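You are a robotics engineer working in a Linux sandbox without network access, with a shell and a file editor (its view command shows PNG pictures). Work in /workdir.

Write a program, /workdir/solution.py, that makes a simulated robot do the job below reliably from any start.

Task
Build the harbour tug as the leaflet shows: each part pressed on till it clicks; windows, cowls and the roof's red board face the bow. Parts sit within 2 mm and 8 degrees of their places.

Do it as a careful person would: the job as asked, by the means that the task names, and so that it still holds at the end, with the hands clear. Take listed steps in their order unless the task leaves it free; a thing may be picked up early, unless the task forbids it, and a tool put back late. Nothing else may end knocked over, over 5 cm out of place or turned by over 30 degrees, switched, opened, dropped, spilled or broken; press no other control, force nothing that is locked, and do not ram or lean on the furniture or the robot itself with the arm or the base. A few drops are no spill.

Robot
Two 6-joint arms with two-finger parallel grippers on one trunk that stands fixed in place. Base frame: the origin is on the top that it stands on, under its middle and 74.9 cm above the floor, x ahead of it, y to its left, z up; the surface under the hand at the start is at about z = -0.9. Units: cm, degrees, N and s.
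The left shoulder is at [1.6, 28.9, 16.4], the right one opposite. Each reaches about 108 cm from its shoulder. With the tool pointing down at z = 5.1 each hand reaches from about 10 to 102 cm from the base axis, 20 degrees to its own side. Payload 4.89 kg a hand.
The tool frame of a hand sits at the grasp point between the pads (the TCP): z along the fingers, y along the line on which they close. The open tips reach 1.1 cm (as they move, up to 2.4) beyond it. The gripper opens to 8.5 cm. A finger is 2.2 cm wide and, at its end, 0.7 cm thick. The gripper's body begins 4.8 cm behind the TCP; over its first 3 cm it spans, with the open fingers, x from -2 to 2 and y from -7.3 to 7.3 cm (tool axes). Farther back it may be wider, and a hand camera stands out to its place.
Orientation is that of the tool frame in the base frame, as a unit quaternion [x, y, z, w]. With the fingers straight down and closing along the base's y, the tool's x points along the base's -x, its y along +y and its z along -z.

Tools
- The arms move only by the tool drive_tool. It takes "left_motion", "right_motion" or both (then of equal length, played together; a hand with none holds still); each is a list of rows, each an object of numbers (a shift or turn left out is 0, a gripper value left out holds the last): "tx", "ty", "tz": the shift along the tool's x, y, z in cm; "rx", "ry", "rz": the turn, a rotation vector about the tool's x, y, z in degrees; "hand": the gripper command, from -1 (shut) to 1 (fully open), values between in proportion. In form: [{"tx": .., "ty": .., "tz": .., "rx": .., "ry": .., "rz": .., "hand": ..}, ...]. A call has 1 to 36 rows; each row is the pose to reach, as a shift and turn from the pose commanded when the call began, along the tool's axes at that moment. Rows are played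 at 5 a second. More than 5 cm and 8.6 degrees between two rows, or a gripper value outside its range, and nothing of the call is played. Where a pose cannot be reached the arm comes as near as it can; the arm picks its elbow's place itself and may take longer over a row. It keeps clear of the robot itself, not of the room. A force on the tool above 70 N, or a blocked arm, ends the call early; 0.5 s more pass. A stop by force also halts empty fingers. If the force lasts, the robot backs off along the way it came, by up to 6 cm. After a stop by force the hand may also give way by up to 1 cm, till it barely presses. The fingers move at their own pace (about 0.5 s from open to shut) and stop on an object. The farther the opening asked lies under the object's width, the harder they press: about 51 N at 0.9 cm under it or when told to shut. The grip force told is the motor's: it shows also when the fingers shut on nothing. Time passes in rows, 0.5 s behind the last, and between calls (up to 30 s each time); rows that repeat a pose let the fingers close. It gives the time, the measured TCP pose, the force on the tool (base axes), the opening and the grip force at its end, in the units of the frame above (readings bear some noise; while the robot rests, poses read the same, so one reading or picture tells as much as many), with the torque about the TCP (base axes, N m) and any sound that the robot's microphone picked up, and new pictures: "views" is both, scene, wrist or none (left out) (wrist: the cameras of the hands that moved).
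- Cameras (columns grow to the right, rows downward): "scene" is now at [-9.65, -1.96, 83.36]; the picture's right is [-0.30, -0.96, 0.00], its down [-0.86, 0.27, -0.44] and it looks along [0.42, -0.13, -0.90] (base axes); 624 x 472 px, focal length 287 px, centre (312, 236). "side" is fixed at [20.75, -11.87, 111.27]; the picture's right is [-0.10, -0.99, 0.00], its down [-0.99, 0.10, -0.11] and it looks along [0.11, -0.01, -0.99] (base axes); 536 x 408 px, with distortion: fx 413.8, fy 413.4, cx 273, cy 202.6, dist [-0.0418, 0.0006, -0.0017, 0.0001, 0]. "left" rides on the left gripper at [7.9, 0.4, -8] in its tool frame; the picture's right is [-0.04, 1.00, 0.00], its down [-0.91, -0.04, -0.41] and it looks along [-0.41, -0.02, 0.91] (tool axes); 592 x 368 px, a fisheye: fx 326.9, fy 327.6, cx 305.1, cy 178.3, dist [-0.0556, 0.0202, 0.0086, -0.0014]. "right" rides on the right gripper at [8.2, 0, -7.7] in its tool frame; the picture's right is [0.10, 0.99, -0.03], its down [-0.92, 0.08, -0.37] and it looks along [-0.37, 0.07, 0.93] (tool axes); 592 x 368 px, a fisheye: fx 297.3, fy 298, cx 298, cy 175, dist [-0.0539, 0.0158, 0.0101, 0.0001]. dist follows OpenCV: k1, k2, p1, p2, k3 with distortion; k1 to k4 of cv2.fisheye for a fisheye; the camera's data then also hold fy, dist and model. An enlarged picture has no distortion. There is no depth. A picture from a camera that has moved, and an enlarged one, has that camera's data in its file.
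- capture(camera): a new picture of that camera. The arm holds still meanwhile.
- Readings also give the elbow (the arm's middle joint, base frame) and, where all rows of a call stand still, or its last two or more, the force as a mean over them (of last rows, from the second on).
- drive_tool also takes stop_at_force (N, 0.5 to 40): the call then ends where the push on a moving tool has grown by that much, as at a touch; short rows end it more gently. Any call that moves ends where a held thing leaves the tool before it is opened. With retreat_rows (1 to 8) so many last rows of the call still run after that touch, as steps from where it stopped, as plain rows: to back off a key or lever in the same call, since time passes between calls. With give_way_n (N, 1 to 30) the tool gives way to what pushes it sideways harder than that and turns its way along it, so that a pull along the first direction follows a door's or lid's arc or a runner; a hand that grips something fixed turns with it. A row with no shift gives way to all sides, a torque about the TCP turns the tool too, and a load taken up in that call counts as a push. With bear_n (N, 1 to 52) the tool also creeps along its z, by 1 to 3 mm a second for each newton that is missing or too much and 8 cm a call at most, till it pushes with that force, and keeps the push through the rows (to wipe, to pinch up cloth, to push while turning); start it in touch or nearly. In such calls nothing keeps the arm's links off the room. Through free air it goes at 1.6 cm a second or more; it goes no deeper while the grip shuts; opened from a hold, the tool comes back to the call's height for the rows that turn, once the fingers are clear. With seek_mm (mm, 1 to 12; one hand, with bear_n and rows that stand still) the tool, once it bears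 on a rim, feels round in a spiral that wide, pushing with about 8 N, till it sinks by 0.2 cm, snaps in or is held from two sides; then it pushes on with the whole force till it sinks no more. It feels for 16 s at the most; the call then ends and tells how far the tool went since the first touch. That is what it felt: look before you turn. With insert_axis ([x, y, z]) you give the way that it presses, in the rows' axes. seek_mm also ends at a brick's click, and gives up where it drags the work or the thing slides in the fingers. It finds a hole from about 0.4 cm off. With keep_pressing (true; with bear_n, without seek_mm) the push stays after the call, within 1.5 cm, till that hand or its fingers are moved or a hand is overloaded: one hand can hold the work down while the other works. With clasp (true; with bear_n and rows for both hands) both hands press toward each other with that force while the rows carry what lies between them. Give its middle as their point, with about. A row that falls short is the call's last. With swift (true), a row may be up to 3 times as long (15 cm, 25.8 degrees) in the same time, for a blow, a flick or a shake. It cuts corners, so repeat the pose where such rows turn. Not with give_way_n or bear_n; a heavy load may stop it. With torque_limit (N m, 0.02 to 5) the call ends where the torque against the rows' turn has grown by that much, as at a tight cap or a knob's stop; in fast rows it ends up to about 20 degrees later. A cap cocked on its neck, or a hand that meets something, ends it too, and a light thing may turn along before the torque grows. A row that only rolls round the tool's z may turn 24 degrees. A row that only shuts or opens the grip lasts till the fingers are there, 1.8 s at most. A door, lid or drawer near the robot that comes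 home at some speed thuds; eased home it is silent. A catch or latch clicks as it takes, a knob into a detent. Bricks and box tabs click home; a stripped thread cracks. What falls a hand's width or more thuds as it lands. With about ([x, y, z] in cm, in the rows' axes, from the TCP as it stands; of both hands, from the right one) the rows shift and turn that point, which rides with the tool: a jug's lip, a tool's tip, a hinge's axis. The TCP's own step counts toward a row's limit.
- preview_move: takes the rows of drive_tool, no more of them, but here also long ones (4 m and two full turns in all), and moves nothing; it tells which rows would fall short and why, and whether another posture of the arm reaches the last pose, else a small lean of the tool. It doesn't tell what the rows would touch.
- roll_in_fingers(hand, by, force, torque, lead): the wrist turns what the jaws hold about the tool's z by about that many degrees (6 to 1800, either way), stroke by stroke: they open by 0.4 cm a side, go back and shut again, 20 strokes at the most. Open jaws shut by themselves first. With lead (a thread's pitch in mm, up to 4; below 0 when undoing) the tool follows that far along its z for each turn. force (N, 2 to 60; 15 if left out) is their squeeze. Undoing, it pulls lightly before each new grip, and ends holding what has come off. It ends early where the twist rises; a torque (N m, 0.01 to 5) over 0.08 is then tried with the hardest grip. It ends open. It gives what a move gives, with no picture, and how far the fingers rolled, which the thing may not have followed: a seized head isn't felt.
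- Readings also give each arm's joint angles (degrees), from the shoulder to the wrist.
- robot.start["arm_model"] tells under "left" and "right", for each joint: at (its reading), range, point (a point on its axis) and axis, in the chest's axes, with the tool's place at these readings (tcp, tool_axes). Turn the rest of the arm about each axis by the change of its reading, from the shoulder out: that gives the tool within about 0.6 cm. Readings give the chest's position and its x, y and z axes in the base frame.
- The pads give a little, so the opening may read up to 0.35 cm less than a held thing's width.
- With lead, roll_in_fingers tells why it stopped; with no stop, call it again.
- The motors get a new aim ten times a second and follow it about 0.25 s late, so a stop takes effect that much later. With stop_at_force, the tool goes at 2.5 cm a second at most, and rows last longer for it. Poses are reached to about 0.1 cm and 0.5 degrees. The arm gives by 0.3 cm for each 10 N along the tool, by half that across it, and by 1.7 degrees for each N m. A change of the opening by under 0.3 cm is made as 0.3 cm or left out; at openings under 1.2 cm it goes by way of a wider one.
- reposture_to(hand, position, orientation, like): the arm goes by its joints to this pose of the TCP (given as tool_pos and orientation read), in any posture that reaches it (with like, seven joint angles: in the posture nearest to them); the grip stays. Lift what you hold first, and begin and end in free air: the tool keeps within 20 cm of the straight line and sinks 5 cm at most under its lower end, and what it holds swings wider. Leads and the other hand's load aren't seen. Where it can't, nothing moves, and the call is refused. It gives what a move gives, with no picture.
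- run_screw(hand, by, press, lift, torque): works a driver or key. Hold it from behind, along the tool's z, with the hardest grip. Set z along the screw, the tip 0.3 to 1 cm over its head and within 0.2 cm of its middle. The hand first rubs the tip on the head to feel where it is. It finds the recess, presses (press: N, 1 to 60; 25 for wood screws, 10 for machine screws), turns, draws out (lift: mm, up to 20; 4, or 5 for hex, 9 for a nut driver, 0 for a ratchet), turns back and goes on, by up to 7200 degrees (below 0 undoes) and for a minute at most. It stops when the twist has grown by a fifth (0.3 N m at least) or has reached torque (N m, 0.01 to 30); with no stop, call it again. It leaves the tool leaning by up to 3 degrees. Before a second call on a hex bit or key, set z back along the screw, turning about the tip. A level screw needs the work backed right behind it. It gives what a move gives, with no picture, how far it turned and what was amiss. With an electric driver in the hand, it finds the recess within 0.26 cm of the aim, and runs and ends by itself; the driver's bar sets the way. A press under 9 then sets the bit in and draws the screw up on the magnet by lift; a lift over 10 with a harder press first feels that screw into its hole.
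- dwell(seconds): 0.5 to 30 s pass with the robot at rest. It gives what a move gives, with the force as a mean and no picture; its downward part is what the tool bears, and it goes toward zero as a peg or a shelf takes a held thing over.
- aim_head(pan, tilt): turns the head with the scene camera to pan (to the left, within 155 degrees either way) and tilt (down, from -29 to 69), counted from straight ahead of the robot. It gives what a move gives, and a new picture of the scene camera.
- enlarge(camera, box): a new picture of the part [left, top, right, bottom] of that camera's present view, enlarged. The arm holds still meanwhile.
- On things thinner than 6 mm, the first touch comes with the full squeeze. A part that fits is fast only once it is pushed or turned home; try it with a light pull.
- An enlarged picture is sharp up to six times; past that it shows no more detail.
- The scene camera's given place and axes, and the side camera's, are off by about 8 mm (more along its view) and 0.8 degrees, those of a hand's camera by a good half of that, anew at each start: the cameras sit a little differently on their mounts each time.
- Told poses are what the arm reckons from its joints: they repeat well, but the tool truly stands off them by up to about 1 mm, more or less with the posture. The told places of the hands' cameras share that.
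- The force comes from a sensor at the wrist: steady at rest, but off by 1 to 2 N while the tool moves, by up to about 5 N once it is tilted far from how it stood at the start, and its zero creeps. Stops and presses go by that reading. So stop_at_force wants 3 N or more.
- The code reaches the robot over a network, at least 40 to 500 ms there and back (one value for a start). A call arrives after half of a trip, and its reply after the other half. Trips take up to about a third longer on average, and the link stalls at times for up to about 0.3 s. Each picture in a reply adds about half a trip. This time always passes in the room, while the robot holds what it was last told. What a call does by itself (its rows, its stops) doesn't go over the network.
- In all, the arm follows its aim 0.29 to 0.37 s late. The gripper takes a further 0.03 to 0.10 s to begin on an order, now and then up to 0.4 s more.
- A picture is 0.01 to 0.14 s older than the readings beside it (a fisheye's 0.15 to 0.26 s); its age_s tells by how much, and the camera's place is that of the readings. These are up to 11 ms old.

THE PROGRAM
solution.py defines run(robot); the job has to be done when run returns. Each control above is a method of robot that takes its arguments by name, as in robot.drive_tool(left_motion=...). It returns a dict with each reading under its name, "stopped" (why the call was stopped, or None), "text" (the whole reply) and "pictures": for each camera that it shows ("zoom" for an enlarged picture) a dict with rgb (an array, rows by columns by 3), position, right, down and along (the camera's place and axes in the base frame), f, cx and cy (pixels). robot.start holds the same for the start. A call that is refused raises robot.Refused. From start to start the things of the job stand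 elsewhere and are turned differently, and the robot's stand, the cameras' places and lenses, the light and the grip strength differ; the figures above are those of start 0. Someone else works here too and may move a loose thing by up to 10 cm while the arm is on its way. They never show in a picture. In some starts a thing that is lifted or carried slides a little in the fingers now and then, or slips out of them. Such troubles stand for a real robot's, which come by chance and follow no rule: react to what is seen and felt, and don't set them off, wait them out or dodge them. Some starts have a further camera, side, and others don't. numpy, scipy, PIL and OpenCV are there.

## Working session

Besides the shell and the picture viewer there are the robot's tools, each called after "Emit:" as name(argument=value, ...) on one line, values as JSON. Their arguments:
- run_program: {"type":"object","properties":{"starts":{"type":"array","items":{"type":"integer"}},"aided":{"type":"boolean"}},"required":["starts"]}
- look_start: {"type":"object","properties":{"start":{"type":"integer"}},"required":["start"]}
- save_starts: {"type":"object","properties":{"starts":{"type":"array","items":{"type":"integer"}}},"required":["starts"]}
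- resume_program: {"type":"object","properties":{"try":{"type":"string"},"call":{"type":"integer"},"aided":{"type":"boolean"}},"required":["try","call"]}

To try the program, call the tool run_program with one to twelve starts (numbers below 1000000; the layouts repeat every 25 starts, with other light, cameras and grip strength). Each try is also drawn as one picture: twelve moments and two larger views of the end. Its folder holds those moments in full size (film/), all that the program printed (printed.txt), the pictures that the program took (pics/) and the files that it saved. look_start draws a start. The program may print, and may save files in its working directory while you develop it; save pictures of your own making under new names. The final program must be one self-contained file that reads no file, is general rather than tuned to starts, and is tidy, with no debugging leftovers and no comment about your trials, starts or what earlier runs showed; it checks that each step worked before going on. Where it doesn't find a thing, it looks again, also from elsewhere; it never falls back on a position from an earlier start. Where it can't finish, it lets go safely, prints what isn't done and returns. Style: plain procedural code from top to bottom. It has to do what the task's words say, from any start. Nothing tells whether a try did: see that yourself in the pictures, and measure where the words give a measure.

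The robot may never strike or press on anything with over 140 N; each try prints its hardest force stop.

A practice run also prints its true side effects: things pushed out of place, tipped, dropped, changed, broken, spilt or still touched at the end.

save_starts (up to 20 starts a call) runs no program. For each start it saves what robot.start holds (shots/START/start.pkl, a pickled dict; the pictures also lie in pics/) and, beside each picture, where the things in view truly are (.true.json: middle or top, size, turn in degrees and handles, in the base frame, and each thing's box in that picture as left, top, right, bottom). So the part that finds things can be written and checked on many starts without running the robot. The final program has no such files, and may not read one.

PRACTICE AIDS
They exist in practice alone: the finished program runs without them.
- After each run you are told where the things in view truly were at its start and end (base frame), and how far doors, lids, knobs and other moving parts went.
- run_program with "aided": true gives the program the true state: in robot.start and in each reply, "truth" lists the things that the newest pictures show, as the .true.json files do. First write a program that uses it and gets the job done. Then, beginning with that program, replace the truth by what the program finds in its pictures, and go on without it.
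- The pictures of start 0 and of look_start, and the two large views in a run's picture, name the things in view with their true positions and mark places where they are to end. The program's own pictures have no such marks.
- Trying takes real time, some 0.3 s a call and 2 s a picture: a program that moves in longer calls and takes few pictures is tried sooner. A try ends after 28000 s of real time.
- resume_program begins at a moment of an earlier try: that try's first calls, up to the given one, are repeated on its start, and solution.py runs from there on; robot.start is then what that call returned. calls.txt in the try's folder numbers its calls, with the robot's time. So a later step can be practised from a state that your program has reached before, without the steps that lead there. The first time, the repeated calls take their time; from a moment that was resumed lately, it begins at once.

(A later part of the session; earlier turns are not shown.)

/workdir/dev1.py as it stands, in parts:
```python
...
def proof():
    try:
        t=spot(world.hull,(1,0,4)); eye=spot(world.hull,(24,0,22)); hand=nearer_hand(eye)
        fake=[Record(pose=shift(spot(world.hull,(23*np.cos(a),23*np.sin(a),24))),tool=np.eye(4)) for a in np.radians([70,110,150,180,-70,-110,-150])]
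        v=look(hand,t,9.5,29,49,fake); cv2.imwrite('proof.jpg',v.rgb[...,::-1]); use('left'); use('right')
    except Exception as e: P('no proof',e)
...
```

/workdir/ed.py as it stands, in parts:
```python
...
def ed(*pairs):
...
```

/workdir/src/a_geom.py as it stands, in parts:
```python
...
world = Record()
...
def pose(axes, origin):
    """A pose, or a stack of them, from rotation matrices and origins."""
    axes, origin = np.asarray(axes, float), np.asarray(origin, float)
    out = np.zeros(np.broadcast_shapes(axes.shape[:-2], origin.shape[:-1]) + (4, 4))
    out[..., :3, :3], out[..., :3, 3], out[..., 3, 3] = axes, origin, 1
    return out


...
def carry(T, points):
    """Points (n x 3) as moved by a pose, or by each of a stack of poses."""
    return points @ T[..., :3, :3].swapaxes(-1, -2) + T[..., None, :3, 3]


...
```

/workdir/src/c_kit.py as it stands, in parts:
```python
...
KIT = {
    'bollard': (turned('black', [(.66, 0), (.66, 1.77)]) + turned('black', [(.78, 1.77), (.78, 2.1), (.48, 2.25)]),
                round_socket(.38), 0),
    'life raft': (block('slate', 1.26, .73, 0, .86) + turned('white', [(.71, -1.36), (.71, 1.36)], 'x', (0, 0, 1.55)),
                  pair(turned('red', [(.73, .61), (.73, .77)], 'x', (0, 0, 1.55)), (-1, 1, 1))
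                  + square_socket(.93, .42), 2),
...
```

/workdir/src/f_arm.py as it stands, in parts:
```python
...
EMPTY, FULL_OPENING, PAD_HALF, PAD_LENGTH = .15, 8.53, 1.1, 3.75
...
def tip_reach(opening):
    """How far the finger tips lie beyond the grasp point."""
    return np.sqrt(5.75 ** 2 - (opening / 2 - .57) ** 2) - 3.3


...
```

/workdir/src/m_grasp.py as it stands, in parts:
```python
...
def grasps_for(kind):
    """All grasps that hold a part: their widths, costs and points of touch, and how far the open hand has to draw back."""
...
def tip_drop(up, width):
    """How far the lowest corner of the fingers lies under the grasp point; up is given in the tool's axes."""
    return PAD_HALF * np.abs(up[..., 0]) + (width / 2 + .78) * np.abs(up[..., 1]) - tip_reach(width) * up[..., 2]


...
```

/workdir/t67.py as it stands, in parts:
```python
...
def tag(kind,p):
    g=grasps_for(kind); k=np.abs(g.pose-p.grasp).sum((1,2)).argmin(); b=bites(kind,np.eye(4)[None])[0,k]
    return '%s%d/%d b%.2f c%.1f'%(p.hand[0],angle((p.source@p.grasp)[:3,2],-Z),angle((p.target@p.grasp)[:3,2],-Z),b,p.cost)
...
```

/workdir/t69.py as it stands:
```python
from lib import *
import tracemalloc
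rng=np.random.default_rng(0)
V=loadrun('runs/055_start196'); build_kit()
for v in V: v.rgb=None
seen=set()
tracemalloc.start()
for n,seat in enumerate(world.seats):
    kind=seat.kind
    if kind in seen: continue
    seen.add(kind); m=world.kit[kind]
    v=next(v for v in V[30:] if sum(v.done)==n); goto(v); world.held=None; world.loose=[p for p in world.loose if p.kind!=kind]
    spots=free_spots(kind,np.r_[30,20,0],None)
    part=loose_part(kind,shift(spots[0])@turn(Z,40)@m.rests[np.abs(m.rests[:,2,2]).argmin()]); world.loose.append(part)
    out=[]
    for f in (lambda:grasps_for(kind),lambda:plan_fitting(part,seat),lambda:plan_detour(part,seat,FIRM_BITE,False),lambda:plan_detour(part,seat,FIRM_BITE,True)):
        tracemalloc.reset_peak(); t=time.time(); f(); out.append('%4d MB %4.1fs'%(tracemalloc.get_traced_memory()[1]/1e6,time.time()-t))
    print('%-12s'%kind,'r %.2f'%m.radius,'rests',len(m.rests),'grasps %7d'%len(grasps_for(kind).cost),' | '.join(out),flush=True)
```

```bash
cd /workdir && export OMP_NUM_THREADS=1 && grep -n "tip_drop\|bites(\|lean_costs(" src/*.py | cut -c1-150; cat > /tmp/e.py <<'E'
from ed import ed
ed('if model.radius < 2.2 else','if model.radius < 1.5 else',
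('def bites(kind, errors):','def like_poses'),
'''def bites(kind, error):
    """For each grasp, the bite that is left with an error in the part's pose."""
    grasps = grasps_for(kind)
    sides = (.5, -.5) if KIT[kind][2] else [0]
    pads = grasps.touch + np.multiply.outer(sides, grasps.width[:, None] * grasps.pose[:, :3, 1])
    pads = np.einsum('sni,nij->snj', carry(error, pads) - grasps.pose[:, :3, 3], grasps.pose[:, :3, :3])
    return np.minimum(PAD_HALF - np.abs(pads[..., 0]), tip_reach(grasps.width) - pads[..., 2]).min(0)


''',
('def lean_costs(kind, places, floors):','def backed'),
'''def lean_costs(kind, places, floor):
    """For each place and each grasp, the cost of the hand's lean; endless where it would go through the floor."""
    grasps = grasps_for(kind)
    costs = np.empty((len(places), len(grasps.pose)), np.float32)
    for row, place in zip(costs, places):
        up = np.einsum('i,nij->nj', place[2], grasps.pose)
        clear = (up[:, 3] - tip_drop(up, grasps.width) > floor + .07) & (up[:, 2] < .02)
        clear &= up[:, 3] + 10.4 * up[:, 0] - 7 * up[:, 2] > world.board[2, 3]
        row[:] = np.where(clear, 2 * np.square(1 + up[:, 2]) + .8 * np.abs(up[:, 0]) + 2 * np.abs(up[:, 1]), np.inf)
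    return costs


''',
'''    taking += np.where(bites(kind, errors) > least_bite, 0, np.inf)
''','''    taking = np.where([bites(kind, error) > least_bite for error in errors], taking, np.inf)
''')
E
cat ed.py; PYTHONPATH=. python /tmp/e.py; diff keep/src_i/m_grasp.py src/m_grasp.py; grep -n "def carry" -A4 src/a_geom.py; sed -i 's/bites(kind,np.eye(4)\[None\])\[0,k\]/bites(kind,np.eye(4))[k]/' t67.py; python t69.py
```

```text
src/m_grasp.py:60:def bites(kind, errors):
src/m_grasp.py:78:def tip_drop(up, width):
src/m_grasp.py:83:def lean_costs(kind, places, floors):
src/m_grasp.py:87:    clear = (up[..., 3] - tip_drop(up, np.float32(grasps.width)) > np.reshape(floors, (-1, 1)) + .07) & (up[..., 2] < .02)
src/m_grasp.py:148:    taking = lean_costs(kind, sources, carry(part.pose, world.kit[kind].corners)[:, 2].min())
src/m_grasp.py:149:    taking += np.where(bites(kind, errors) > least_bite, 0, np.inf)
src/m_grasp.py:150:    putting = lean_costs(kind, targets, floor) + np.float32(np.reshape(target_costs, (-1, 1)))
src/m_grasp.py:184:    taking = lean_costs(part.kind, sources, part.pose[2, 3]) + grasps.cost
src/m_grasp.py:215:    taking = lean_costs(kind, places[:1], floor) + grasps_for(kind).cost
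src/m_grasp.py:216:    putting = lean_costs(kind, targets, (world.hull @ seat.pose)[2, 3]) + np.float32(taking)
def sub(f,*pairs):
    import glob
    f=(glob.glob('src/'+f+'_*.py') or [f])[0]; s=open(f).read()
    for a,b in zip(pairs[::2],pairs[1::2]):
        if isinstance(a,tuple): i=s.index(a[0]); a=s[i:s.index(a[1],i) if a[1] else None]
        assert s.count(a)==1,(f,s.count(a),a); s=s.replace(a,b)
    open(f,'w').write(s)
def ed(*pairs):
    import glob
    S={f:open(f).read() for f in glob.glob('src/*.py')}
    for a,b in zip(pairs[::2],pairs[1::2]):
        k=a[0] if isinstance(a,tuple) else a; F=[f for f in S for _ in range(S[f].count(k))]
        assert len(F)==1,(F,a); s=S[F[0]]; i=s.index(k)
        j=i+len(k) if k is a else s.index(a[1],i) if a[1] else len(s)
        S[F[0]]=s[:i]+b+s[j:]
    for f in S: open(f,'w').write(S[f])
30c30
<     side_count, tip_step = (27, .05) if model.radius < 2.2 else (15, .08)
---
>     side_count, tip_step = (27, .05) if model.radius < 1.5 else (15, .08)
60,61c60,61
< def bites(kind, errors):
<     """For each error in a part's pose and each grasp, the bite that is left."""
---
> def bites(kind, error):
>     """For each grasp, the bite that is left with an error in the part's pose."""
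65c65
<     pads = np.einsum('...ni,nij->...nj', carry(errors, pads[:, None]) - grasps.pose[:, :3, 3], grasps.pose[:, :3, :3])
---
>     pads = np.einsum('sni,nij->snj', carry(error, pads) - grasps.pose[:, :3, 3], grasps.pose[:, :3, :3])
83c83
< def lean_costs(kind, places, floors):
---
> def lean_costs(kind, places, floor):
86,89c86,92
<     up = np.einsum('vi,nij->vnj', np.float32(places[:, 2]), np.float32(grasps.pose))
<     clear = (up[..., 3] - tip_drop(up, np.float32(grasps.width)) > np.reshape(floors, (-1, 1)) + .07) & (up[..., 2] < .02)
<     clear &= up[..., 3] + 10.4 * up[..., 0] - 7 * up[..., 2] > world.board[2, 3]
<     return np.where(clear, 2 * np.square(1 + up[..., 2]) + .8 * np.abs(up[..., 0]) + 2 * np.abs(up[..., 1]), np.inf)
---
>     costs = np.empty((len(places), len(grasps.pose)), np.float32)
>     for row, place in zip(costs, places):
>         up = np.einsum('i,nij->nj', place[2], grasps.pose)
>         clear = (up[:, 3] - tip_drop(up, grasps.width) > floor + .07) & (up[:, 2] < .02)
>         clear &= up[:, 3] + 10.4 * up[:, 0] - 7 * up[:, 2] > world.board[2, 3]
>         row[:] = np.where(clear, 2 * np.square(1 + up[:, 2]) + .8 * np.abs(up[:, 0]) + 2 * np.abs(up[:, 1]), np.inf)
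>     return costs
149c152
<     taking += np.where(bites(kind, errors) > least_bite, 0, np.inf)
---
>     taking = np.where([bites(kind, error) > least_bite for error in errors], taking, np.inf)
59:def carry(T, points):
60-    """Points (n x 3) as moved by a pose, or by each of a stack of poses."""
61-    return points @ T[..., :3, :3].swapaxes(-1, -2) + T[..., None, :3, 3]
62-
63-
bollard      r 1.23 rests 3 grasps  212246   73 MB  0.5s |  143 MB  1.0s |  133 MB  3.3s |  167 MB  4.1s
life raft    r 1.74 rests 5 grasps  154640   91 MB  0.5s |   51 MB  0.5s |  149 MB  4.3s |  174 MB  5.8s
windlass     r 2.17 rests 6 grasps  170770   87 MB  0.7s |   57 MB  0.4s |  165 MB  8.6s |  198 MB  6.2s
hatch        r 2.93 rests 8 grasps  207730  102 MB  0.5s |   69 MB  0.5s |  200 MB  3.7s |  234 MB  5.9s
winch        r 2.85 rests 6 grasps  188838  103 MB  0.9s |   63 MB  1.3s |  191 MB  5.1s |  243 MB  7.0s
lifeboat     r 2.89 rests 5 grasps  126418   78 MB  0.7s |   46 MB  0.5s |   90 MB  2.9s |  133 MB  4.8s
deckhouse    r 7.56 rests 4 grasps  113762   64 MB  1.0s |   46 MB  0.8s |   88 MB  3.2s |  126 MB  5.1s
cowl         r 1.96 rests 3 grasps   89556   53 MB  0.6s |   31 MB  0.3s |   65 MB  2.2s |   99 MB  3.3s
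red light    r 1.26 rests 3 grasps  197568   85 MB  0.4s |  123 MB  3.9s |  123 MB  2.8s |  150 MB  3.7s
green light  r 1.26 rests 3 grasps  197568  104 MB  0.3s |  122 MB  3.9s |  123 MB  2.7s |  150 MB  3.8s
wheelhouse   r 3.26 rests 6 grasps  231056  115 MB  0.6s |   78 MB  0.7s |  229 MB  5.2s |  284 MB  7.5s
smokestack   r 2.53 rests 3 grasps   99630   78 MB  0.3s |   63 MB  0.6s |   69 MB  2.8s |  100 MB  3.9s
roof         r 3.49 rests 6 grasps  219996   95 MB  0.5s |   75 MB  2.1s |  220 MB  5.2s |  275 MB  7.7s
crown        r 1.60 rests 3 grasps  101472   77 MB  0.3s |   82 MB  0.5s |   73 MB  2.6s |   94 MB  3.3s
mast         r 3.92 rests 5 grasps  108750   58 MB  0.7s |   39 MB  0.5s |  107 MB  6.0s |  128 MB  7.3s
beacon       r 1.25 rests 3 grasps  201716   91 MB  0.4s |  125 MB  1.1s |  127 MB  5.4s |  155 MB  3.5s
```

```bash
cd /workdir && echo "level puts/picks:"; grep -h "^PLAN" runs/05[89]_*/out.txt | grep -E " [lr] ([0-9]+/(8[3-9]|9[0-9])|(8[3-9]|9[0-9])/)" | sed -E 's/\[[^]]*\]//g' | awk '{$1=$1};1' | cut -c1-70 | sort | head -40; for f in runs/059_*/out.txt; do awk -v f=$f '/^PLAN/{p=$0} /TROUBLE/{gsub(/\[[^]]*\]/,"",p); print substr(f,10,8), substr(p,1,75), "=>", substr($0,12,70)} /heard.*(thud|pop)/{print substr(f,10,8), substr($0,1,60), $NF}' $f; done
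```

```text
level puts/picks:
PLAN fit beacon up r 0/89 c2.7 play 1.2 slant 0.0 w 1.33 from to
PLAN fit beacon up r 0/89 c2.8 play 1.2 slant 0.0 w 1.37 from to
PLAN fit beacon up r 0/89 c3.0 play 1.2 slant 0.0 w 1.42 from to
PLAN fit beacon up r 0/89 c3.2 play 1.2 slant 0.0 w 1.32 from to
PLAN fit beacon up r 0/89 c3.2 play 1.2 slant 0.0 w 1.34 from to
PLAN fit beacon up r 0/89 c3.9 play 1.2 slant 0.0 w 1.42 from to
PLAN fit beacon up r 0/90 c2.7 play 1.2 slant 0.0 w 1.42 from to
PLAN fit beacon up r 1/89 c3.3 play 1.2 slant 0.0 w 1.39 from to
PLAN fit red light up l 10/90 c5.2 play 0.6 slant 0.0 w 1.34 from to
PLAN fit red light up r 0/89 c2.0 play 1.2 slant 0.0 w 1.26 from to
PLAN fit red light up r 0/89 c3.2 play 1.2 slant 0.0 w 1.34 from to
PLAN fit red light up r 1/89 c2.1 play 1.2 slant 0.0 w 1.26 from to
start213 PLAN fit bollard  up  r 40/44 c1.7 play 1.2 slant 0.0 w 1.52 from  to  => drive the bollard slipped out of the fingers
start213 PLAN detour life raft  up  l 15/15 c-0.6 play 1.2 slant 0.0 w 2.64 from  to => pick_up the life raft is no longer where it was
start213 PLAN fit life raft  up  l 45/45 c0.2 play 1.2 slant 0.0 w 2.64 from  to  => carry_to the life raft cannot be set down there as it is held
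start215 PLAN fit cowl  up  l 38/52 c1.2 play 1.2 slant 0.0 w 1.25 from  to  => aim_at the cowl does not sit well between the fingers
start215  #538 1243.2 travel<carry_to<recover l 11 [28.76, 26.42, 11. one
start215 PLAN fit cowl  up  l 38/52 c1.2 play 1.2 slant 0.0 w 1.25 from  to  => drive the cowl slipped out of the fingers
start215  #882 1963.2 bear_down<push_till_click<press_home r 3 [27.84 pop
start215 PLAN fit beacon  up  r 0/90 c2.7 play 1.2 slant 0.0 w 1.42 from  to  => MEND
start215 PLAN fit beacon  up  r 0/90 c2.7 play 1.2 slant 0.0 w 1.42 from  to  => hover_to_press the deckhouse cannot be reached from above
start215 PLAN fit beacon  up  r 0/90 c2.7 play 1.2 slant 0.0 w 1.42 from  to  => MENDED owed 0 missing 0
start217 PLAN fit lifeboat  up  l 44/44 c-0.3 play 1.2 slant 0.0 w 2.07 from  to  => drive the lifeboat slipped out of the fingers
start217 PLAN detour none lifeboat   => PLAN drag lifeboat [22.93 41.68 -0.04] 0 ('left', array([18.37, 41.68,
start219 PLAN detour cowl  up  l 0/0 c-0.7 play 1.2 slant 0.0 w 1.26 from  to  => drive the cowl slipped out of the fingers
start219 PLAN fit wheelhouse  up  r 30/30 c-1.5 play 1.2 slant 0.0 w 4.35 from  to  => pick_up the wheelhouse could not be lifted
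start219 PLAN fit wheelhouse  up  r 30/30 c-1.5 play 1.2 slant 0.0 w 4.35 from  to  => drive the wheelhouse slipped out of the fingers
start219 PLAN fit beacon  up  r 0/89 c3.9 play 1.2 slant 0.0 w 1.42 from  to  => drive the beacon slipped out of the fingers
start219  #896 2000.8 bear_down<push_till_click<press_home r 3 [29.37 pop
start219 PLAN fit beacon  up  r 0/89 c3.0 play 1.2 slant 0.0 w 1.42 from  to  => MEND
start219 PLAN fit beacon  up  r 0/89 c3.0 play 1.2 slant 0.0 w 1.42 from  to  => hover_to_press the deckhouse cannot be reached from above
start219 PLAN fit beacon  up  r 0/89 c3.0 play 1.2 slant 0.0 w 1.42 from  to  => MENDED owed 0 missing 0
start220 PLAN fit bollard  up  l 56/29v c0.9 play 1.2 slant 0.0 w 1.50 from  to  => pick_up the fingers did not close on the bollard
start231 PLAN fit bollard  up  r 3/82 c2.1 play 1.2 slant 0.0 w 1.49 from  to  => drive the bollard slipped out of the fingers
start231  #705 1604.3 bear_down<push_till_click<press_home r 3 [29.73 pop
start246 PLAN detour bollard  up  l 44/22 c5.0 play 1.2 slant 0.0 w 2.13 from  to  => pick_up the bollard is no longer where it was
start247 PLAN detour none cowl   => PLAN drag cowl [ 6.52 29.9   0.18] 0 ('left', array([ 3.44, 29.67,  2.
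start247 PLAN detour none cowl   => PLAN drag cowl [11.43 28.26  0.09] 0 ('left', array([11.28, 30.1 ,  2.
```

```bash
cd /workdir && rm -f pics/a.png && python - <<'E'
import cv2,glob,numpy as np
ims=[]
for f in sorted(glob.glob('runs/05[89]_*/proof.jpg')):
    im=cv2.resize(cv2.imread(f),(400,400)); cv2.putText(im,f.split('/')[1],(5,18),0,.6,(0,255,255),2); ims.append(im)
ims+=[0*ims[0]]*(-len(ims)%4)
cv2.imwrite('pics/a.png',np.vstack([np.hstack(ims[i:i+4]) for i in range(0,len(ims),4)]))
E
```

```text
(no output)
```

View /workdir/pics/a.png

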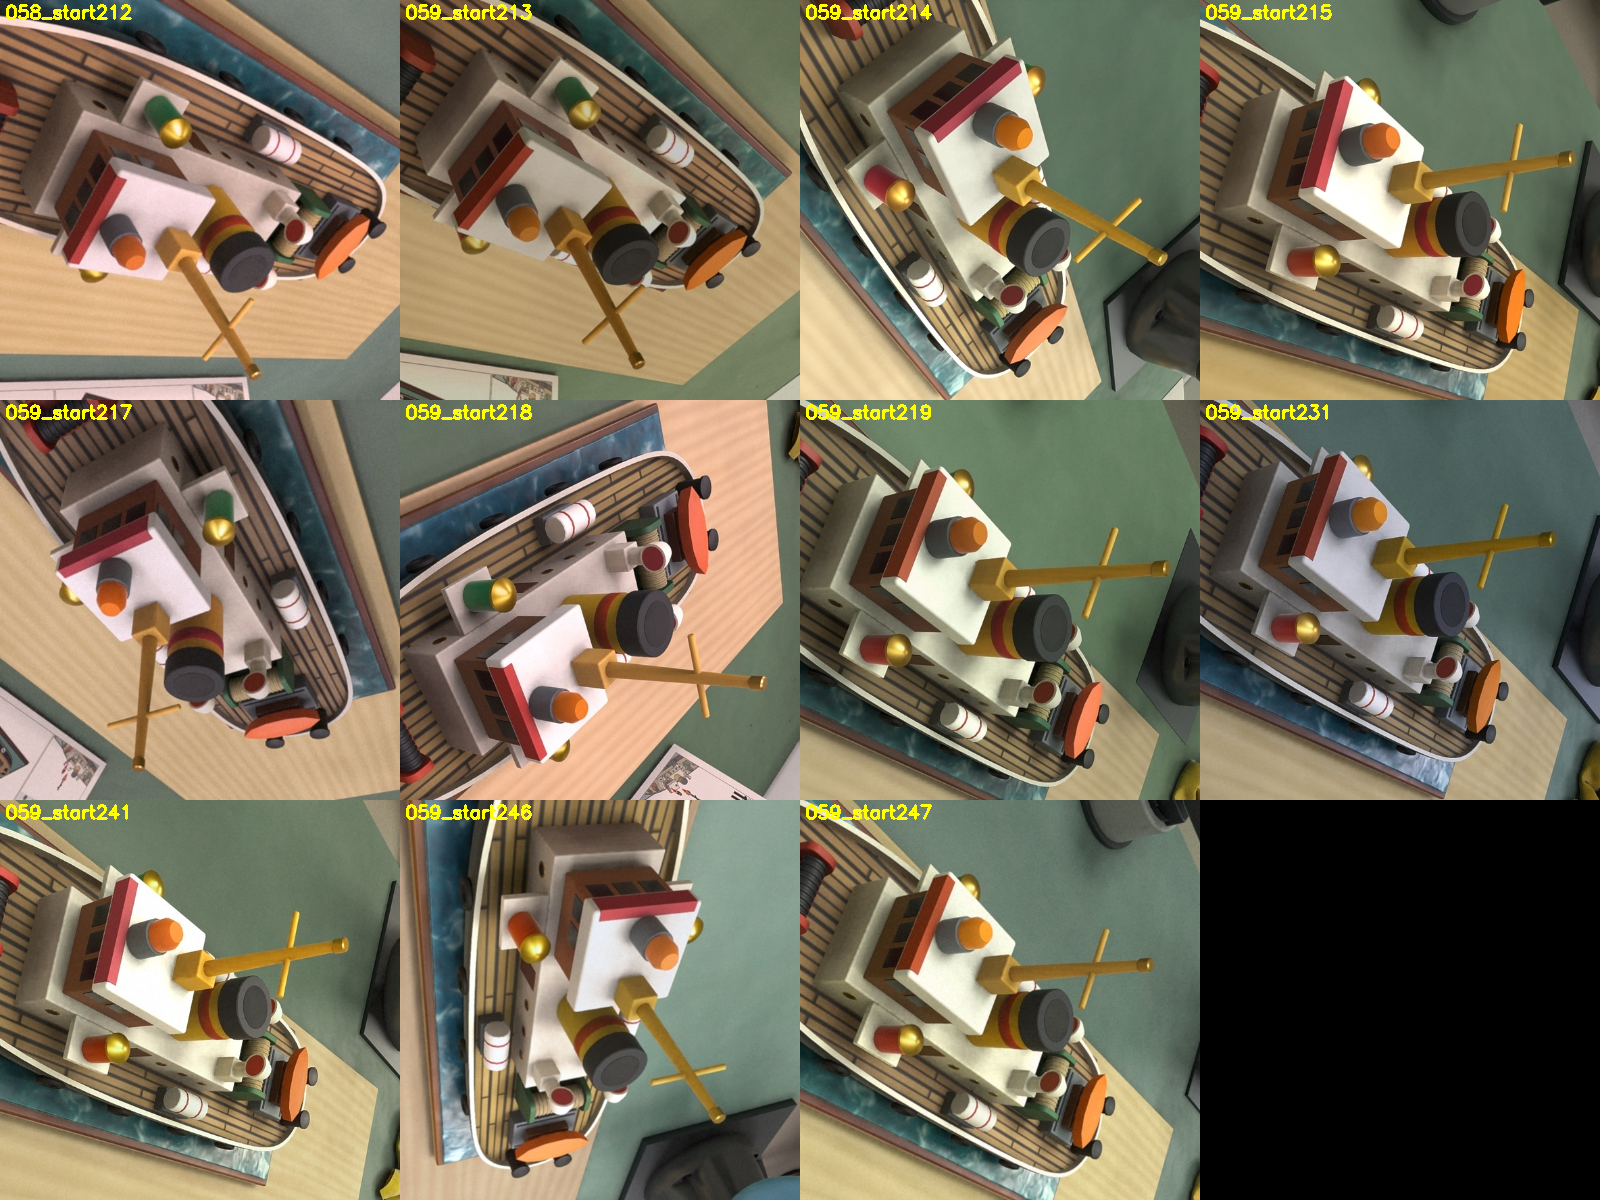

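```bash
cd /workdir && export OMP_NUM_THREADS=1 && (timeout 500 python t67.py '059_start246,059_start247' 'beacon,red light,green light,crown,cowl' 1 > /tmp/c1.txt &  timeout 500 python t67.py '059_start246,059_start218' 'life raft,windlass,bollard' 2 > /tmp/c2.txt; wait); cat /tmp/c1.txt /tmp/c2.txt | cut -c1-3 | sort | uniq -c; grep -h BAD /tmp/c[12].txt | cut -c1-250; cat src/[a-z]_*.py > solution.py; python -m py_compile solution.py; awk 'length>135' solution.py | wc -l; grep -nE "open\(|pickle|truth|import " solution.py; sed -n 1,22p solution.py; cp solution.py keep/final_c.py; rm -rf keep/src_j; cp -r src keep/src_j
```

```text
     62 ok 
0
8:from contextlib import suppress
9:from functools import lru_cache
10:from itertools import islice, product
11:from types import SimpleNamespace as Record
13:import cv2
14:import numpy as np
15:from numpy.linalg import inv, norm
16:from scipy.optimize import least_squares
17:from scipy.spatial import ConvexHull
18:from scipy.spatial.distance import cdist
19:from scipy.spatial.transform import Rotation
737:    def is_open(route, room):
744:        if is_open(route, 2):
749:        if is_open([trees[0][-1][-1], q], 1):
762:            if is_open([tree[-1][-1], mate[-1]], room):
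765:                    if is_open([route[k - 1], route[k + 1]], room):
"""Builds the harbour tug from its loose parts, step by step as the leaflet shows.

The hands' cameras find the hull and the parts by fitting models of them to the pictures. Each part is inspected,
grasped, turned upright if need be, lowered onto its peg by feel, and pressed till it is heard to click.

Lengths are in cm, angles in degrees, forces in N. A pose is a 4 x 4 matrix.
"""
from contextlib import suppress
from functools import lru_cache
from itertools import islice, product
from types import SimpleNamespace as Record

import cv2
import numpy as np
from numpy.linalg import inv, norm
from scipy.optimize import least_squares
from scipy.spatial import ConvexHull
from scipy.spatial.distance import cdist
from scipy.spatial.transform import Rotation

X, Y, Z = np.eye(3)
RANDOM = np.random.default_rng(0)
```

Emit:
run_program(starts=[250,251,252,253,254,255,257,258,270,271])

```text
start 250: the program ran to its end; ended at 2196 s after 930 calls; force stops 0; side effects: none; picture: runs/060_start250/film.png
truly, at the start (base frame, cm): deckhouse middle [45.8, -10.0, 1.6], turned 90.0 degrees; towing winch middle [44.0, 1.2, 1.5], turned -19.0 degrees; engine hatch middle [44.8, -21.5, 0.9], turned -90.0 degrees; lifeboat middle [16.0, 23.3, 0.2], turned -96.0 degrees; anchor windlass middle [41.8, -44.5, 0.9], turned 127.0 degrees; wheelhouse middle [18.6, -52.6, 0.7], turned 163.0 degrees; wheelhouse roof middle [48.1, -38.4, 0.8], turned 2.0 degrees; signal mast middle [55.9, 19.3, -0.4], turned 80.0 degrees; roof beacon middle [30.5, -48.5, 0.7], turned -158.0 degrees; smokestack middle [43.8, 30.2, 1.4], turned -85.0 degrees; smokestack crown middle [31.6, 28.2, 0.6], turned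 159.0 degrees; bollard middle [20.8, 32.7, -0.2], turned -64.0 degrees; bollard middle [27.5, 20.8, 0.7], turned -72.0 degrees; bollard middle [49.8, -33.4, 0.7], turned -179.0 degrees; life raft middle [33.8, 19.6, 0.7], turned 85.0 degrees; life raft middle [25.1, -48.7, 0.7], turned 45.0 degrees
truly, at the end (base frame, cm): deckhouse middle [31.3, -12.1, 5.8], turned -90.0 degrees; towing winch middle [31.3, -2.0, 5.6], turned 91.0 degrees; engine hatch middle [31.2, 2.4, 5.0], turned -89.0 degrees; lifeboat middle [31.2, 2.4, 6.5], turned -90.0 degrees; anchor windlass middle [31.4, -22.3, 5.3], turned -90.0 degrees; wheelhouse middle [31.4, -16.6, 8.5], turned -89.0 degrees; wheelhouse roof middle [31.4, -16.6, 10.4], turned -89.0 degrees; signal mast middle [31.4, -15.2, 14.8], turned 90.0 degrees; roof beacon middle [31.4, -18.1, 11.8], turned -61.0 degrees; smokestack middle [31.3, -10.9, 9.1], turned -79.0 degrees; smokestack crown middle [31.3, -10.9, 11.4], turned -167.0 degrees; bollard middle [33.1, 6.3, 5.2], turned 177.0 degrees; bollard middle [31.4, -25.9, 5.2], turned -157.0 degrees; bollard middle [29.3, 6.3, 5.2], turned 173.0 degrees; life raft middle [35.7, -7.7, 5.3], turned 90.0 degrees; life raft middle [26.9, -7.7, 5.3], turned 90.0 degrees
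Trying again: the lifeboat is no longer where it was.
Trying again: the mast slipped out of the fingers.
Trying again: the mast slipped out of the fingers.
The tug is built.

start 251: the program ran to its end; ended at 2004 s after 851 calls; force stops 0; side effects: none; picture: runs/060_start251/film.png
truly, at the start (base frame, cm): deckhouse middle [43.4, 3.4, 1.9], turned 93.0 degrees; towing winch middle [44.9, 33.6, 1.8], turned 170.0 degrees; engine hatch middle [40.1, -8.0, 1.2], turned 19.0 degrees; lifeboat middle [55.7, 34.8, 0.5], turned 158.0 degrees; anchor windlass middle [22.1, -39.7, 0.3], turned 80.0 degrees; wheelhouse middle [25.3, -20.9, 1.9], turned -117.0 degrees; wheelhouse roof middle [32.0, -47.2, 0.3], turned -52.0 degrees; signal mast middle [39.6, 37.5, 0.8], turned 32.0 degrees; roof beacon middle [23.7, -32.1, 1.0], turned -57.0 degrees; smokestack middle [22.1, 34.0, 1.8], turned -85.0 degrees; smokestack crown middle [50.4, 51.2, 0.1], turned 98.0 degrees; bollard middle [17.1, 46.2, 0.1], turned 51.0 degrees; bollard middle [47.7, 29.4, 1.0], turned 26.0 degrees; bollard middle [42.2, -28.7, 1.0], turned -126.0 degrees; life raft middle [40.8, 21.7, 1.0], turned -62.0 degrees; life raft middle [29.7, -38.6, 0.1], turned -58.0 degrees
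truly, at the end (base frame, cm): deckhouse middle [28.1, 3.3, 6.0], turned -93.0 degrees; towing winch middle [28.6, 13.2, 5.9], turned -93.0 degrees; engine hatch middle [28.8, 17.5, 5.3], turned 87.0 degrees; lifeboat middle [28.8, 17.5, 6.7], turned 87.0 degrees; anchor windlass middle [27.5, -6.7, 5.6], turned -93.0 degrees; wheelhouse middle [27.8, -1.1, 8.7], turned -93.0 degrees; wheelhouse roof middle [27.8, -1.1, 10.6], turned -93.0 degrees; signal mast middle [27.9, 0.3, 14.8], turned 88.0 degrees; roof beacon middle [27.8, -2.6, 11.9], turned -52.0 degrees; smokestack middle [28.1, 4.4, 9.3], turned -120.0 degrees; smokestack crown middle [28.1, 4.4, 11.5], turned -152.0 degrees; bollard middle [30.8, 21.2, 5.5], turned 162.0 degrees; bollard middle [27.2, 21.4, 5.5], turned 177.0 degrees; bollard middle [27.4, -10.2, 5.5], turned 165.0 degrees; life raft middle [32.6, 7.4, 5.5], turned 87.0 degrees; life raft middle [24.0, 7.8, 5.5], turned -93.0 degrees
Trying again: the bollard has not clicked home.
The tug is built.

start 252: the program ran to its end; ended at 2036 s after 857 calls; force stops 0; side effects: none; picture: runs/060_start252/film.png
truly, at the start (base frame, cm): deckhouse middle [40.7, 3.8, 2.1], turned 95.0 degrees; towing winch middle [41.6, 32.2, 1.9], turned -8.0 degrees; engine hatch middle [41.8, -8.9, 1.3], turned -164.0 degrees; lifeboat middle [47.3, 41.0, 1.1], turned 124.0 degrees; anchor windlass middle [20.9, -41.1, 0.4], turned 26.0 degrees; wheelhouse middle [30.5, -21.1, 2.1], turned -173.0 degrees; wheelhouse roof middle [43.9, -34.4, 1.2], turned 100.0 degrees; signal mast middle [34.5, 50.3, 0.0], turned -124.0 degrees; roof beacon middle [46.8, -23.3, 0.2], turned -86.0 degrees; smokestack middle [20.7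, 34.6, 1.9], turned 172.0 degrees; smokestack crown middle [39.0, 43.8, 1.0], turned 109.0 degrees; bollard middle [17.8, 44.5, 1.1], turned 32.0 degrees; bollard middle [44.0, 51.2, 0.3], turned -16.0 degrees; bollard middle [12.9, -26.9, 0.3], turned 155.0 degrees; life raft middle [38.9, 51.3, 0.3], turned -81.0 degrees; life raft middle [26.2, -41.5, 0.3], turned 84.0 degrees
truly, at the end (base frame, cm): deckhouse middle [25.6, 1.7, 6.3], turned -90.0 degrees; towing winch middle [25.6, 12.0, 6.1], turned 90.0 degrees; engine hatch middle [25.7, 16.5, 5.5], turned 90.0 degrees; lifeboat middle [25.7, 16.5, 7.0], turned -90.0 degrees; anchor windlass middle [25.6, -8.7, 5.8], turned -90.0 degrees; wheelhouse middle [25.6, -2.9, 9.1], turned -90.0 degrees; wheelhouse roof middle [25.6, -2.9, 11.0], turned -90.0 degrees; signal mast middle [25.6, -1.4, 15.4], turned -90.0 degrees; roof beacon middle [25.6, -4.4, 12.4], turned -61.0 degrees; smokestack middle [25.6, 2.9, 9.7], turned -105.0 degrees; smokestack crown middle [25.6, 2.9, 12.0], turned 52.0 degrees; bollard middle [27.6, 20.5, 5.7], turned -162.0 degrees; bollard middle [23.8, 20.5, 5.7], turned -179.0 degrees; bollard middle [25.5, -12.3, 5.7], turned -1.0 degrees; life raft middle [30.1, 6.2, 5.7], turned 90.0 degrees; life raft middle [21.1, 6.2, 5.7], turned -90.0 degrees
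Trying again: the windlass slipped out of the fingers.
Trying again: the crown slipped out of the fingers.
Trying again: the mast slipped out of the fingers.
The tug is built.

start 253: the program ran to its end; ended at 1774 s after 769 calls; force stops 0; side effects: none; picture: runs/060_start253/film.png
truly, at the start (base frame, cm): deckhouse middle [43.0, -2.4, 2.2], turned 77.0 degrees; towing winch middle [48.7, 27.6, 2.0], turned 51.0 degrees; engine hatch middle [41.2, -14.3, 1.4], turned 91.0 degrees; lifeboat middle [54.2, 42.7, 0.8], turned 149.0 degrees; anchor windlass middle [47.8, -39.2, 0.6], turned -6.0 degrees; wheelhouse middle [34.5, -47.6, 1.9], turned 100.0 degrees; wheelhouse roof middle [21.5, -29.5, 1.3], turned -127.0 degrees; signal mast middle [39.3, 20.8, 1.0], turned -152.0 degrees; roof beacon middle [42.9, -48.2, 0.4], turned -179.0 degrees; smokestack middle [36.5, 43.6, 1.2], turned -150.0 degrees; smokestack crown middle [35.0, 37.5, 1.2], turned -95.0 degrees; bollard middle [47.7, 16.5, 1.2], turned 44.0 degrees; bollard middle [30.1, 35.4, 1.2], turned -89.0 degrees; bollard middle [27.7, -40.6, 1.2], turned -24.0 degrees; life raft middle [25.5, 40.5, 1.2], turned -124.0 degrees; life raft middle [14.5, -24.8, 0.4], turned -127.0 degrees
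truly, at the end (base frame, cm): deckhouse middle [28.1, -4.5, 6.3], turned -95.0 degrees; towing winch middle [28.9, 5.7, 6.2], turned -95.0 degrees; engine hatch middle [29.2, 10.1, 5.6], turned -95.0 degrees; lifeboat middle [29.2, 10.1, 7.1], turned 85.0 degrees; anchor windlass middle [27.3, -14.7, 5.9], turned 85.0 degrees; wheelhouse middle [27.7, -9.0, 9.1], turned -95.0 degrees; wheelhouse roof middle [27.7, -9.0, 11.0], turned -95.0 degrees; signal mast middle [27.8, -7.5, 15.4], turned 85.0 degrees; roof beacon middle [27.6, -10.5, 12.4], turned -68.0 degrees; smokestack middle [28.2, -3.3, 9.7], turned -114.0 degrees; smokestack crown middle [28.2, -3.3, 12.0], turned 62.0 degrees; bollard middle [31.4, 13.8, 5.8], turned 151.0 degrees; bollard middle [27.7, 14.1, 5.8], turned 153.0 degrees; bollard middle [27.0, -18.2, 5.8], turned -138.0 degrees; life raft middle [24.0, 0.3, 5.8], turned -94.0 degrees; life raft middle [32.8, -0.4, 5.8], turned 85.0 degrees
The tug is built.

start 254: the program ran to its end; ended at 1964 s after 847 calls; force stops 0; side effects: none; picture: runs/060_start254/film.png
truly, at the start (base frame, cm): deckhouse middle [40.7, 10.2, 1.8], turned 77.0 degrees; towing winch middle [39.4, -5.9, 1.6], turned 165.0 degrees; engine hatch middle [37.0, 29.4, 1.0], turned -139.0 degrees; lifeboat middle [18.9, 47.1, 1.2], turned 58.0 degrees; anchor windlass middle [28.5, -26.0, 1.0], turned 54.0 degrees; wheelhouse middle [45.9, -18.5, 1.8], turned 87.0 degrees; wheelhouse roof middle [3.5, -14.9, 0.1], turned -152.0 degrees; signal mast middle [26.9, 45.1, 0.6], turned 31.0 degrees; roof beacon middle [21.3, -30.9, 0.8], turned -56.0 degrees; smokestack middle [16.6, 53.5, 0.7], turned 159.0 degrees; smokestack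 crown middle [19.2, 41.4, 0.7], turned -179.0 degrees; bollard middle [25.8, 33.5, 0.8], turned -175.0 degrees; bollard middle [48.7, 44.7, -0.1], turned -1.0 degrees; bollard middle [16.0, -29.3, -0.1], turned 0.0 degrees; life raft middle [16.2, 25.9, -0.1], turned -115.0 degrees; life raft middle [16.9, 5.1, -0.1], turned 127.0 degrees
truly, at the end (base frame, cm): deckhouse middle [27.4, 5.7, 5.9], turned -88.0 degrees; towing winch middle [27.0, 15.7, 5.7], turned -88.0 degrees; engine hatch middle [26.9, 20.1, 5.1], turned 92.0 degrees; lifeboat middle [26.9, 20.1, 6.6], turned 92.0 degrees; anchor windlass middle [27.7, -4.5, 5.4], turned -88.0 degrees; wheelhouse middle [27.5, 1.2, 8.6], turned -88.0 degrees; wheelhouse roof middle [27.5, 1.2, 10.5], turned -88.0 degrees; signal mast middle [27.5, 2.6, 14.8], turned -88.0 degrees; roof beacon middle [27.6, -0.3, 11.9], turned 77.0 degrees; smokestack middle [27.3, 6.8, 9.2], turned -75.0 degrees; smokestack crown middle [27.3, 6.8, 11.5], turned 93.0 degrees; bollard middle [27.8, -8.0, 5.3], turned 15.0 degrees; bollard middle [28.6, 24.1, 5.3], turned -15.0 degrees; bollard middle [24.9, 23.9, 5.3], turned -155.0 degrees; life raft middle [22.8, 9.9, 5.4], turned -88.0 degrees; life raft middle [31.6, 10.2, 5.4], turned 92.0 degrees
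The tug is built.

start 255: the program ran to its end; ended at 2090 s after 838 calls; force stops 0; side effects: none; picture: runs/060_start255/film.png
truly, at the start (base frame, cm): deckhouse middle [41.0, 6.3, 2.3], turned 78.0 degrees; towing winch middle [38.2, -8.5, 2.2], turned -74.0 degrees; engine hatch middle [28.9, 29.3, 1.6], turned 15.0 degrees; lifeboat middle [21.5, 44.8, 1.8], turned -59.0 degrees; anchor windlass middle [14.4, -30.8, 0.7], turned 80.0 degrees; wheelhouse middle [32.1, -41.5, 1.4], turned 176.0 degrees; wheelhouse roof middle [19.0, -24.6, 1.5], turned 45.0 degrees; signal mast middle [46.2, 40.9, 1.1], turned -32.0 degrees; roof beacon middle [41.0, -39.9, 0.5], turned 0.0 degrees; smokestack middle [35.7, 49.1, 1.2], turned 44.0 degrees; smokestack crown middle [36.3, 36.1, 1.3], turned -65.0 degrees; bollard middle [21.8, 38.1, 1.4], turned 136.0 degrees; bollard middle [38.2, 50.1, 0.5], turned 35.0 degrees; bollard middle [23.6, -43.2, 0.5], turned 164.0 degrees; life raft middle [19.7, 39.7, 1.4], turned -27.0 degrees; life raft middle [34.4, -20.3, 1.4], turned -124.0 degrees
truly, at the end (base frame, cm): deckhouse middle [26.8, 3.2, 6.3], turned -91.0 degrees; towing winch middle [27.0, 13.0, 6.1], turned 89.0 degrees; engine hatch middle [27.1, 17.2, 5.6], turned -91.0 degrees; lifeboat middle [27.1, 17.2, 7.0], turned -92.0 degrees; anchor windlass middle [26.6, -6.6, 5.9], turned 89.0 degrees; wheelhouse middle [26.7, -1.2, 8.9], turned -91.0 degrees; wheelhouse roof middle [26.7, -1.2, 10.8], turned -91.0 degrees; signal mast middle [26.8, 0.3, 15.0], turned -92.0 degrees; roof beacon middle [26.7, -2.6, 12.1], turned -54.0 degrees; smokestack middle [26.8, 4.3, 9.5], turned 129.0 degrees; smokestack crown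 middle [26.8, 4.3, 11.7], turned -17.0 degrees; bollard middle [25.4, 21.0, 5.8], turned 176.0 degrees; bollard middle [29.0, 21.0, 5.8], turned 127.0 degrees; bollard middle [26.6, -10.1, 5.8], turned 11.0 degrees; life raft middle [22.6, 7.5, 5.8], turned -91.0 degrees; life raft middle [31.2, 7.4, 5.8], turned 89.0 degrees
The tug is built.

start 257: the program ran to its end; ended at 1571 s after 764 calls; force stops 0; side effects: none; picture: runs/060_start257/film.png
truly, at the start (base frame, cm): deckhouse middle [42.3, -9.8, 2.1], turned 85.0 degrees; towing winch middle [36.5, 17.2, 2.0], turned -22.0 degrees; engine hatch middle [42.7, -24.5, 1.4], turned 128.0 degrees; lifeboat middle [49.2, 15.7, 1.2], turned 136.0 degrees; anchor windlass middle [29.6, -37.3, 1.4], turned 115.0 degrees; wheelhouse middle [53.8, -43.4, 1.2], turned 93.0 degrees; wheelhouse roof middle [21.1, -43.7, 1.3], turned 10.0 degrees; signal mast middle [17.2, 34.1, 0.1], turned -3.0 degrees; roof beacon middle [46.4, -34.2, 1.2], turned -178.0 degrees; smokestack middle [14.8, 31.7, 1.0], turned -57.0 degrees; smokestack crown middle [34.0, 31.2, 0.8], turned -35.0 degrees; bollard middle [21.8, 28.5, 1.2], turned -26.0 degrees; bollard middle [42.8, 28.4, 1.2], turned -46.0 degrees; bollard middle [22.3, -56.1, 0.3], turned 39.0 degrees; life raft middle [50.4, 23.1, 0.3], turned -52.0 degrees; life raft middle [44.6, -40.9, 1.2], turned -82.0 degrees
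truly, at the end (base frame, cm): deckhouse middle [29.0, -13.6, 6.1], turned -89.0 degrees; towing winch middle [28.8, -3.9, 5.9], turned 91.0 degrees; engine hatch middle [28.7, 0.3, 5.4], turned 91.0 degrees; lifeboat middle [28.7, 0.3, 6.8], turned 90.0 degrees; anchor windlass middle [29.1, -23.3, 5.6], turned -89.0 degrees; wheelhouse middle [29.0, -17.9, 8.7], turned -89.0 degrees; wheelhouse roof middle [29.0, -17.9, 10.5], turned -89.0 degrees; signal mast middle [29.0, -16.5, 14.6], turned 91.0 degrees; roof beacon middle [29.1, -19.3, 11.8], turned -88.0 degrees; smokestack middle [28.9, -12.4, 9.2], turned 102.0 degrees; smokestack crown middle [28.9, -12.4, 11.5], turned -36.0 degrees; bollard middle [29.2, -26.7, 5.5], turned 2.0 degrees; bollard middle [30.5, 4.1, 5.5], turned -58.0 degrees; bollard middle [26.9, 4.0, 5.5], turned -179.0 degrees; life raft middle [24.7, -9.4, 5.6], turned -89.0 degrees; life raft middle [33.1, -9.3, 5.6], turned 91.0 degrees
The tug is built.

start 258: the program ran to its end; ended at 1852 s after 823 calls; force stops 0; side effects: none; picture: runs/060_start258/film.png
truly, at the start (base frame, cm): deckhouse middle [41.8, 1.6, 2.3], turned 88.0 degrees; towing winch middle [40.2, 42.3, 2.2], turned 128.0 degrees; engine hatch middle [39.3, -11.7, 1.6], turned 6.0 degrees; lifeboat middle [23.7, 31.5, 1.8], turned 105.0 degrees; anchor windlass middle [42.8, -28.5, 1.6], turned -156.0 degrees; wheelhouse middle [19.2, -31.2, 2.3], turned 75.0 degrees; wheelhouse roof middle [25.7, -30.1, 1.5], turned 89.0 degrees; signal mast middle [28.6, 44.2, 1.0], turned 44.0 degrees; roof beacon middle [31.0, -41.9, 0.5], turned -109.0 degrees; smokestack middle [37.6, 50.5, 1.2], turned 137.0 degrees; smokestack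 crown middle [18.1, 38.1, 1.3], turned 70.0 degrees; bollard middle [19.0, 42.9, 1.4], turned -53.0 degrees; bollard middle [43.4, 47.8, 0.5], turned 180.0 degrees; bollard middle [46.2, -37.1, 1.4], turned -58.0 degrees; life raft middle [40.8, 12.4, 1.4], turned 124.0 degrees; life raft middle [26.6, -44.7, 0.5], turned -5.0 degrees
truly, at the end (base frame, cm): deckhouse middle [27.1, 0.1, 6.5], turned -89.0 degrees; towing winch middle [26.9, 10.3, 6.4], turned 91.0 degrees; engine hatch middle [26.8, 14.8, 5.8], turned 91.0 degrees; lifeboat middle [26.8, 14.8, 7.3], turned 91.0 degrees; anchor windlass middle [27.3, -10.3, 6.1], turned 91.0 degrees; wheelhouse middle [27.2, -4.5, 9.3], turned -89.0 degrees; wheelhouse roof middle [27.2, -4.5, 11.3], turned -89.0 degrees; signal mast middle [27.2, -3.0, 15.7], turned 91.0 degrees; roof beacon middle [27.2, -6.0, 12.7], turned -23.0 degrees; smokestack middle [27.1, 1.3, 9.9], turned -93.0 degrees; smokestack crown middle [27.1, 1.3, 12.3], turned 92.0 degrees; bollard middle [28.6, 18.8, 6.0], turned -33.0 degrees; bollard middle [24.8, 18.7, 6.0], turned 177.0 degrees; bollard middle [27.4, -13.8, 6.0], turned -107.0 degrees; life raft middle [31.5, 4.7, 6.0], turned 91.0 degrees; life raft middle [22.5, 4.5, 6.0], turned 91.0 degrees
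The tug is built.

start 270: the program ran to its end; ended at 1586 s after 694 calls; force stops 0; side effects: none; picture: runs/060_start270/film.png
truly, at the start (base frame, cm): deckhouse middle [43.4, 5.7, 2.2], turned -87.0 degrees; towing winch middle [44.0, 19.0, 2.1], turned -36.0 degrees; engine hatch middle [44.6, -5.4, 1.5], turned 90.0 degrees; lifeboat middle [53.0, 33.5, 0.8], turned -61.0 degrees; anchor windlass middle [18.3, -19.3, 0.6], turned 173.0 degrees; wheelhouse middle [41.0, -26.9, 2.2], turned -101.0 degrees; wheelhouse roof middle [20.3, -43.3, 0.5], turned -17.0 degrees; signal mast middle [25.8, 45.6, 1.1], turned -56.0 degrees; roof beacon middle [18.7, -4.0, 0.4], turned -171.0 degrees; smokestack middle [42.7, 28.9, 2.1], turned 152.0 degrees; smokestack crown middle [45.4, 55.6, 0.4], turned 55.0 degrees; bollard middle [46.3, 39.0, 1.3], turned -157.0 degrees; bollard middle [33.1, 53.6, 0.4], turned -61.0 degrees; bollard middle [37.8, -33.1, 1.3], turned 144.0 degrees; life raft middle [20.9, 32.2, 1.3], turned -48.0 degrees; life raft middle [32.6, -23.8, 1.3], turned 114.0 degrees
truly, at the end (base frame, cm): deckhouse middle [29.3, 5.0, 6.2], turned -88.0 degrees; towing winch middle [29.0, 14.7, 6.1], turned -89.0 degrees; engine hatch middle [28.9, 19.0, 5.5], turned 92.0 degrees; lifeboat middle [28.9, 19.0, 6.9], turned -89.0 degrees; anchor windlass middle [29.6, -4.7, 5.8], turned 92.0 degrees; wheelhouse middle [41.1, -26.9, 2.2], turned -101.0 degrees; wheelhouse roof middle [20.3, -43.3, 0.5], turned -17.0 degrees; signal mast middle [25.9, 45.6, 1.1], turned -56.0 degrees; roof beacon middle [18.7, -4.0, 0.4], turned -171.0 degrees; smokestack middle [42.5, 28.7, 2.1], turned -137.0 degrees; smokestack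 crown middle [45.4, 55.6, 0.4], turned 55.0 degrees; bollard middle [30.5, 22.8, 5.7], turned -36.0 degrees; bollard middle [27.0, 22.7, 5.7], turned 158.0 degrees; bollard middle [29.7, -8.1, 5.7], turned -4.0 degrees; life raft middle [33.4, 9.4, 5.7], turned 92.0 degrees; life raft middle [24.9, 9.2, 5.7], turned -88.0 degrees
Not finished: the cowl is not to be found. Not fitted: cowl, red light, green light, wheelhouse, smokestack, roof, crown, mast, beacon.

start 271: the program ran to its end; ended at 1550 s after 748 calls; force stops 0; side effects: none; picture: runs/060_start271/film.png
truly, at the start (base frame, cm): deckhouse middle [45.7, 4.9, 1.4], turned 81.0 degrees; towing winch middle [27.2, 32.1, 1.3], turned 67.0 degrees; engine hatch middle [48.2, -8.8, 0.7], turned -18.0 degrees; lifeboat middle [67.3, 34.0, 0.1], turned 130.0 degrees; anchor windlass middle [46.1, -24.1, 0.7], turned 53.0 degrees; wheelhouse middle [18.9, -7.8, 0.6], turned -1.0 degrees; wheelhouse roof middle [47.8, -39.1, 0.3], turned -67.0 degrees; signal mast middle [35.7, 41.9, 0.3], turned -12.0 degrees; roof beacon middle [43.8, -14.9, 0.5], turned 123.0 degrees; smokestack middle [43.7, 17.8, 1.2], turned -152.0 degrees; smokestack crown middle [31.0, 53.6, -0.4], turned -118.0 degrees; bollard middle [49.4, 52.6, -0.3], turned -16.0 degrees; bollard middle [18.4, 40.7, -0.3], turned 166.0 degrees; bollard middle [36.0, -21.4, 0.5], turned -60.0 degrees; life raft middle [19.6, 26.5, -0.3], turned 70.0 degrees; life raft middle [19.7, -23.7, -0.3], turned 87.0 degrees
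truly, at the end (base frame, cm): deckhouse middle [30.7, 4.0, 5.3], turned -91.0 degrees; towing winch middle [30.9, 13.5, 5.2], turned 89.0 degrees; engine hatch middle [31.0, 17.7, 4.6], turned 89.0 degrees; lifeboat middle [31.0, 17.7, 6.0], turned -92.0 degrees; anchor windlass middle [30.4, -5.6, 4.9], turned -91.0 degrees; wheelhouse middle [30.6, -0.2, 7.9], turned -92.0 degrees; wheelhouse roof middle [30.6, -0.2, 9.7], turned -92.0 degrees; signal mast middle [30.6, 1.1, 13.8], turned -91.0 degrees; roof beacon middle [30.5, -1.6, 11.0], turned -30.0 degrees; smokestack middle [30.7, 5.1, 8.5], turned 136.0 degrees; smokestack crown middle [30.7, 5.1, 10.7], turned 131.0 degrees; bollard middle [29.4, 21.4, 4.8], turned -179.0 degrees; bollard middle [32.9, 21.4, 4.8], turned -59.0 degrees; bollard middle [30.4, -8.9, 4.8], turned -137.0 degrees; life raft middle [35.0, 8.1, 4.8], turned 89.0 degrees; life raft middle [26.6, 8.3, 4.8], turned -92.0 degrees
The tug is built.
```

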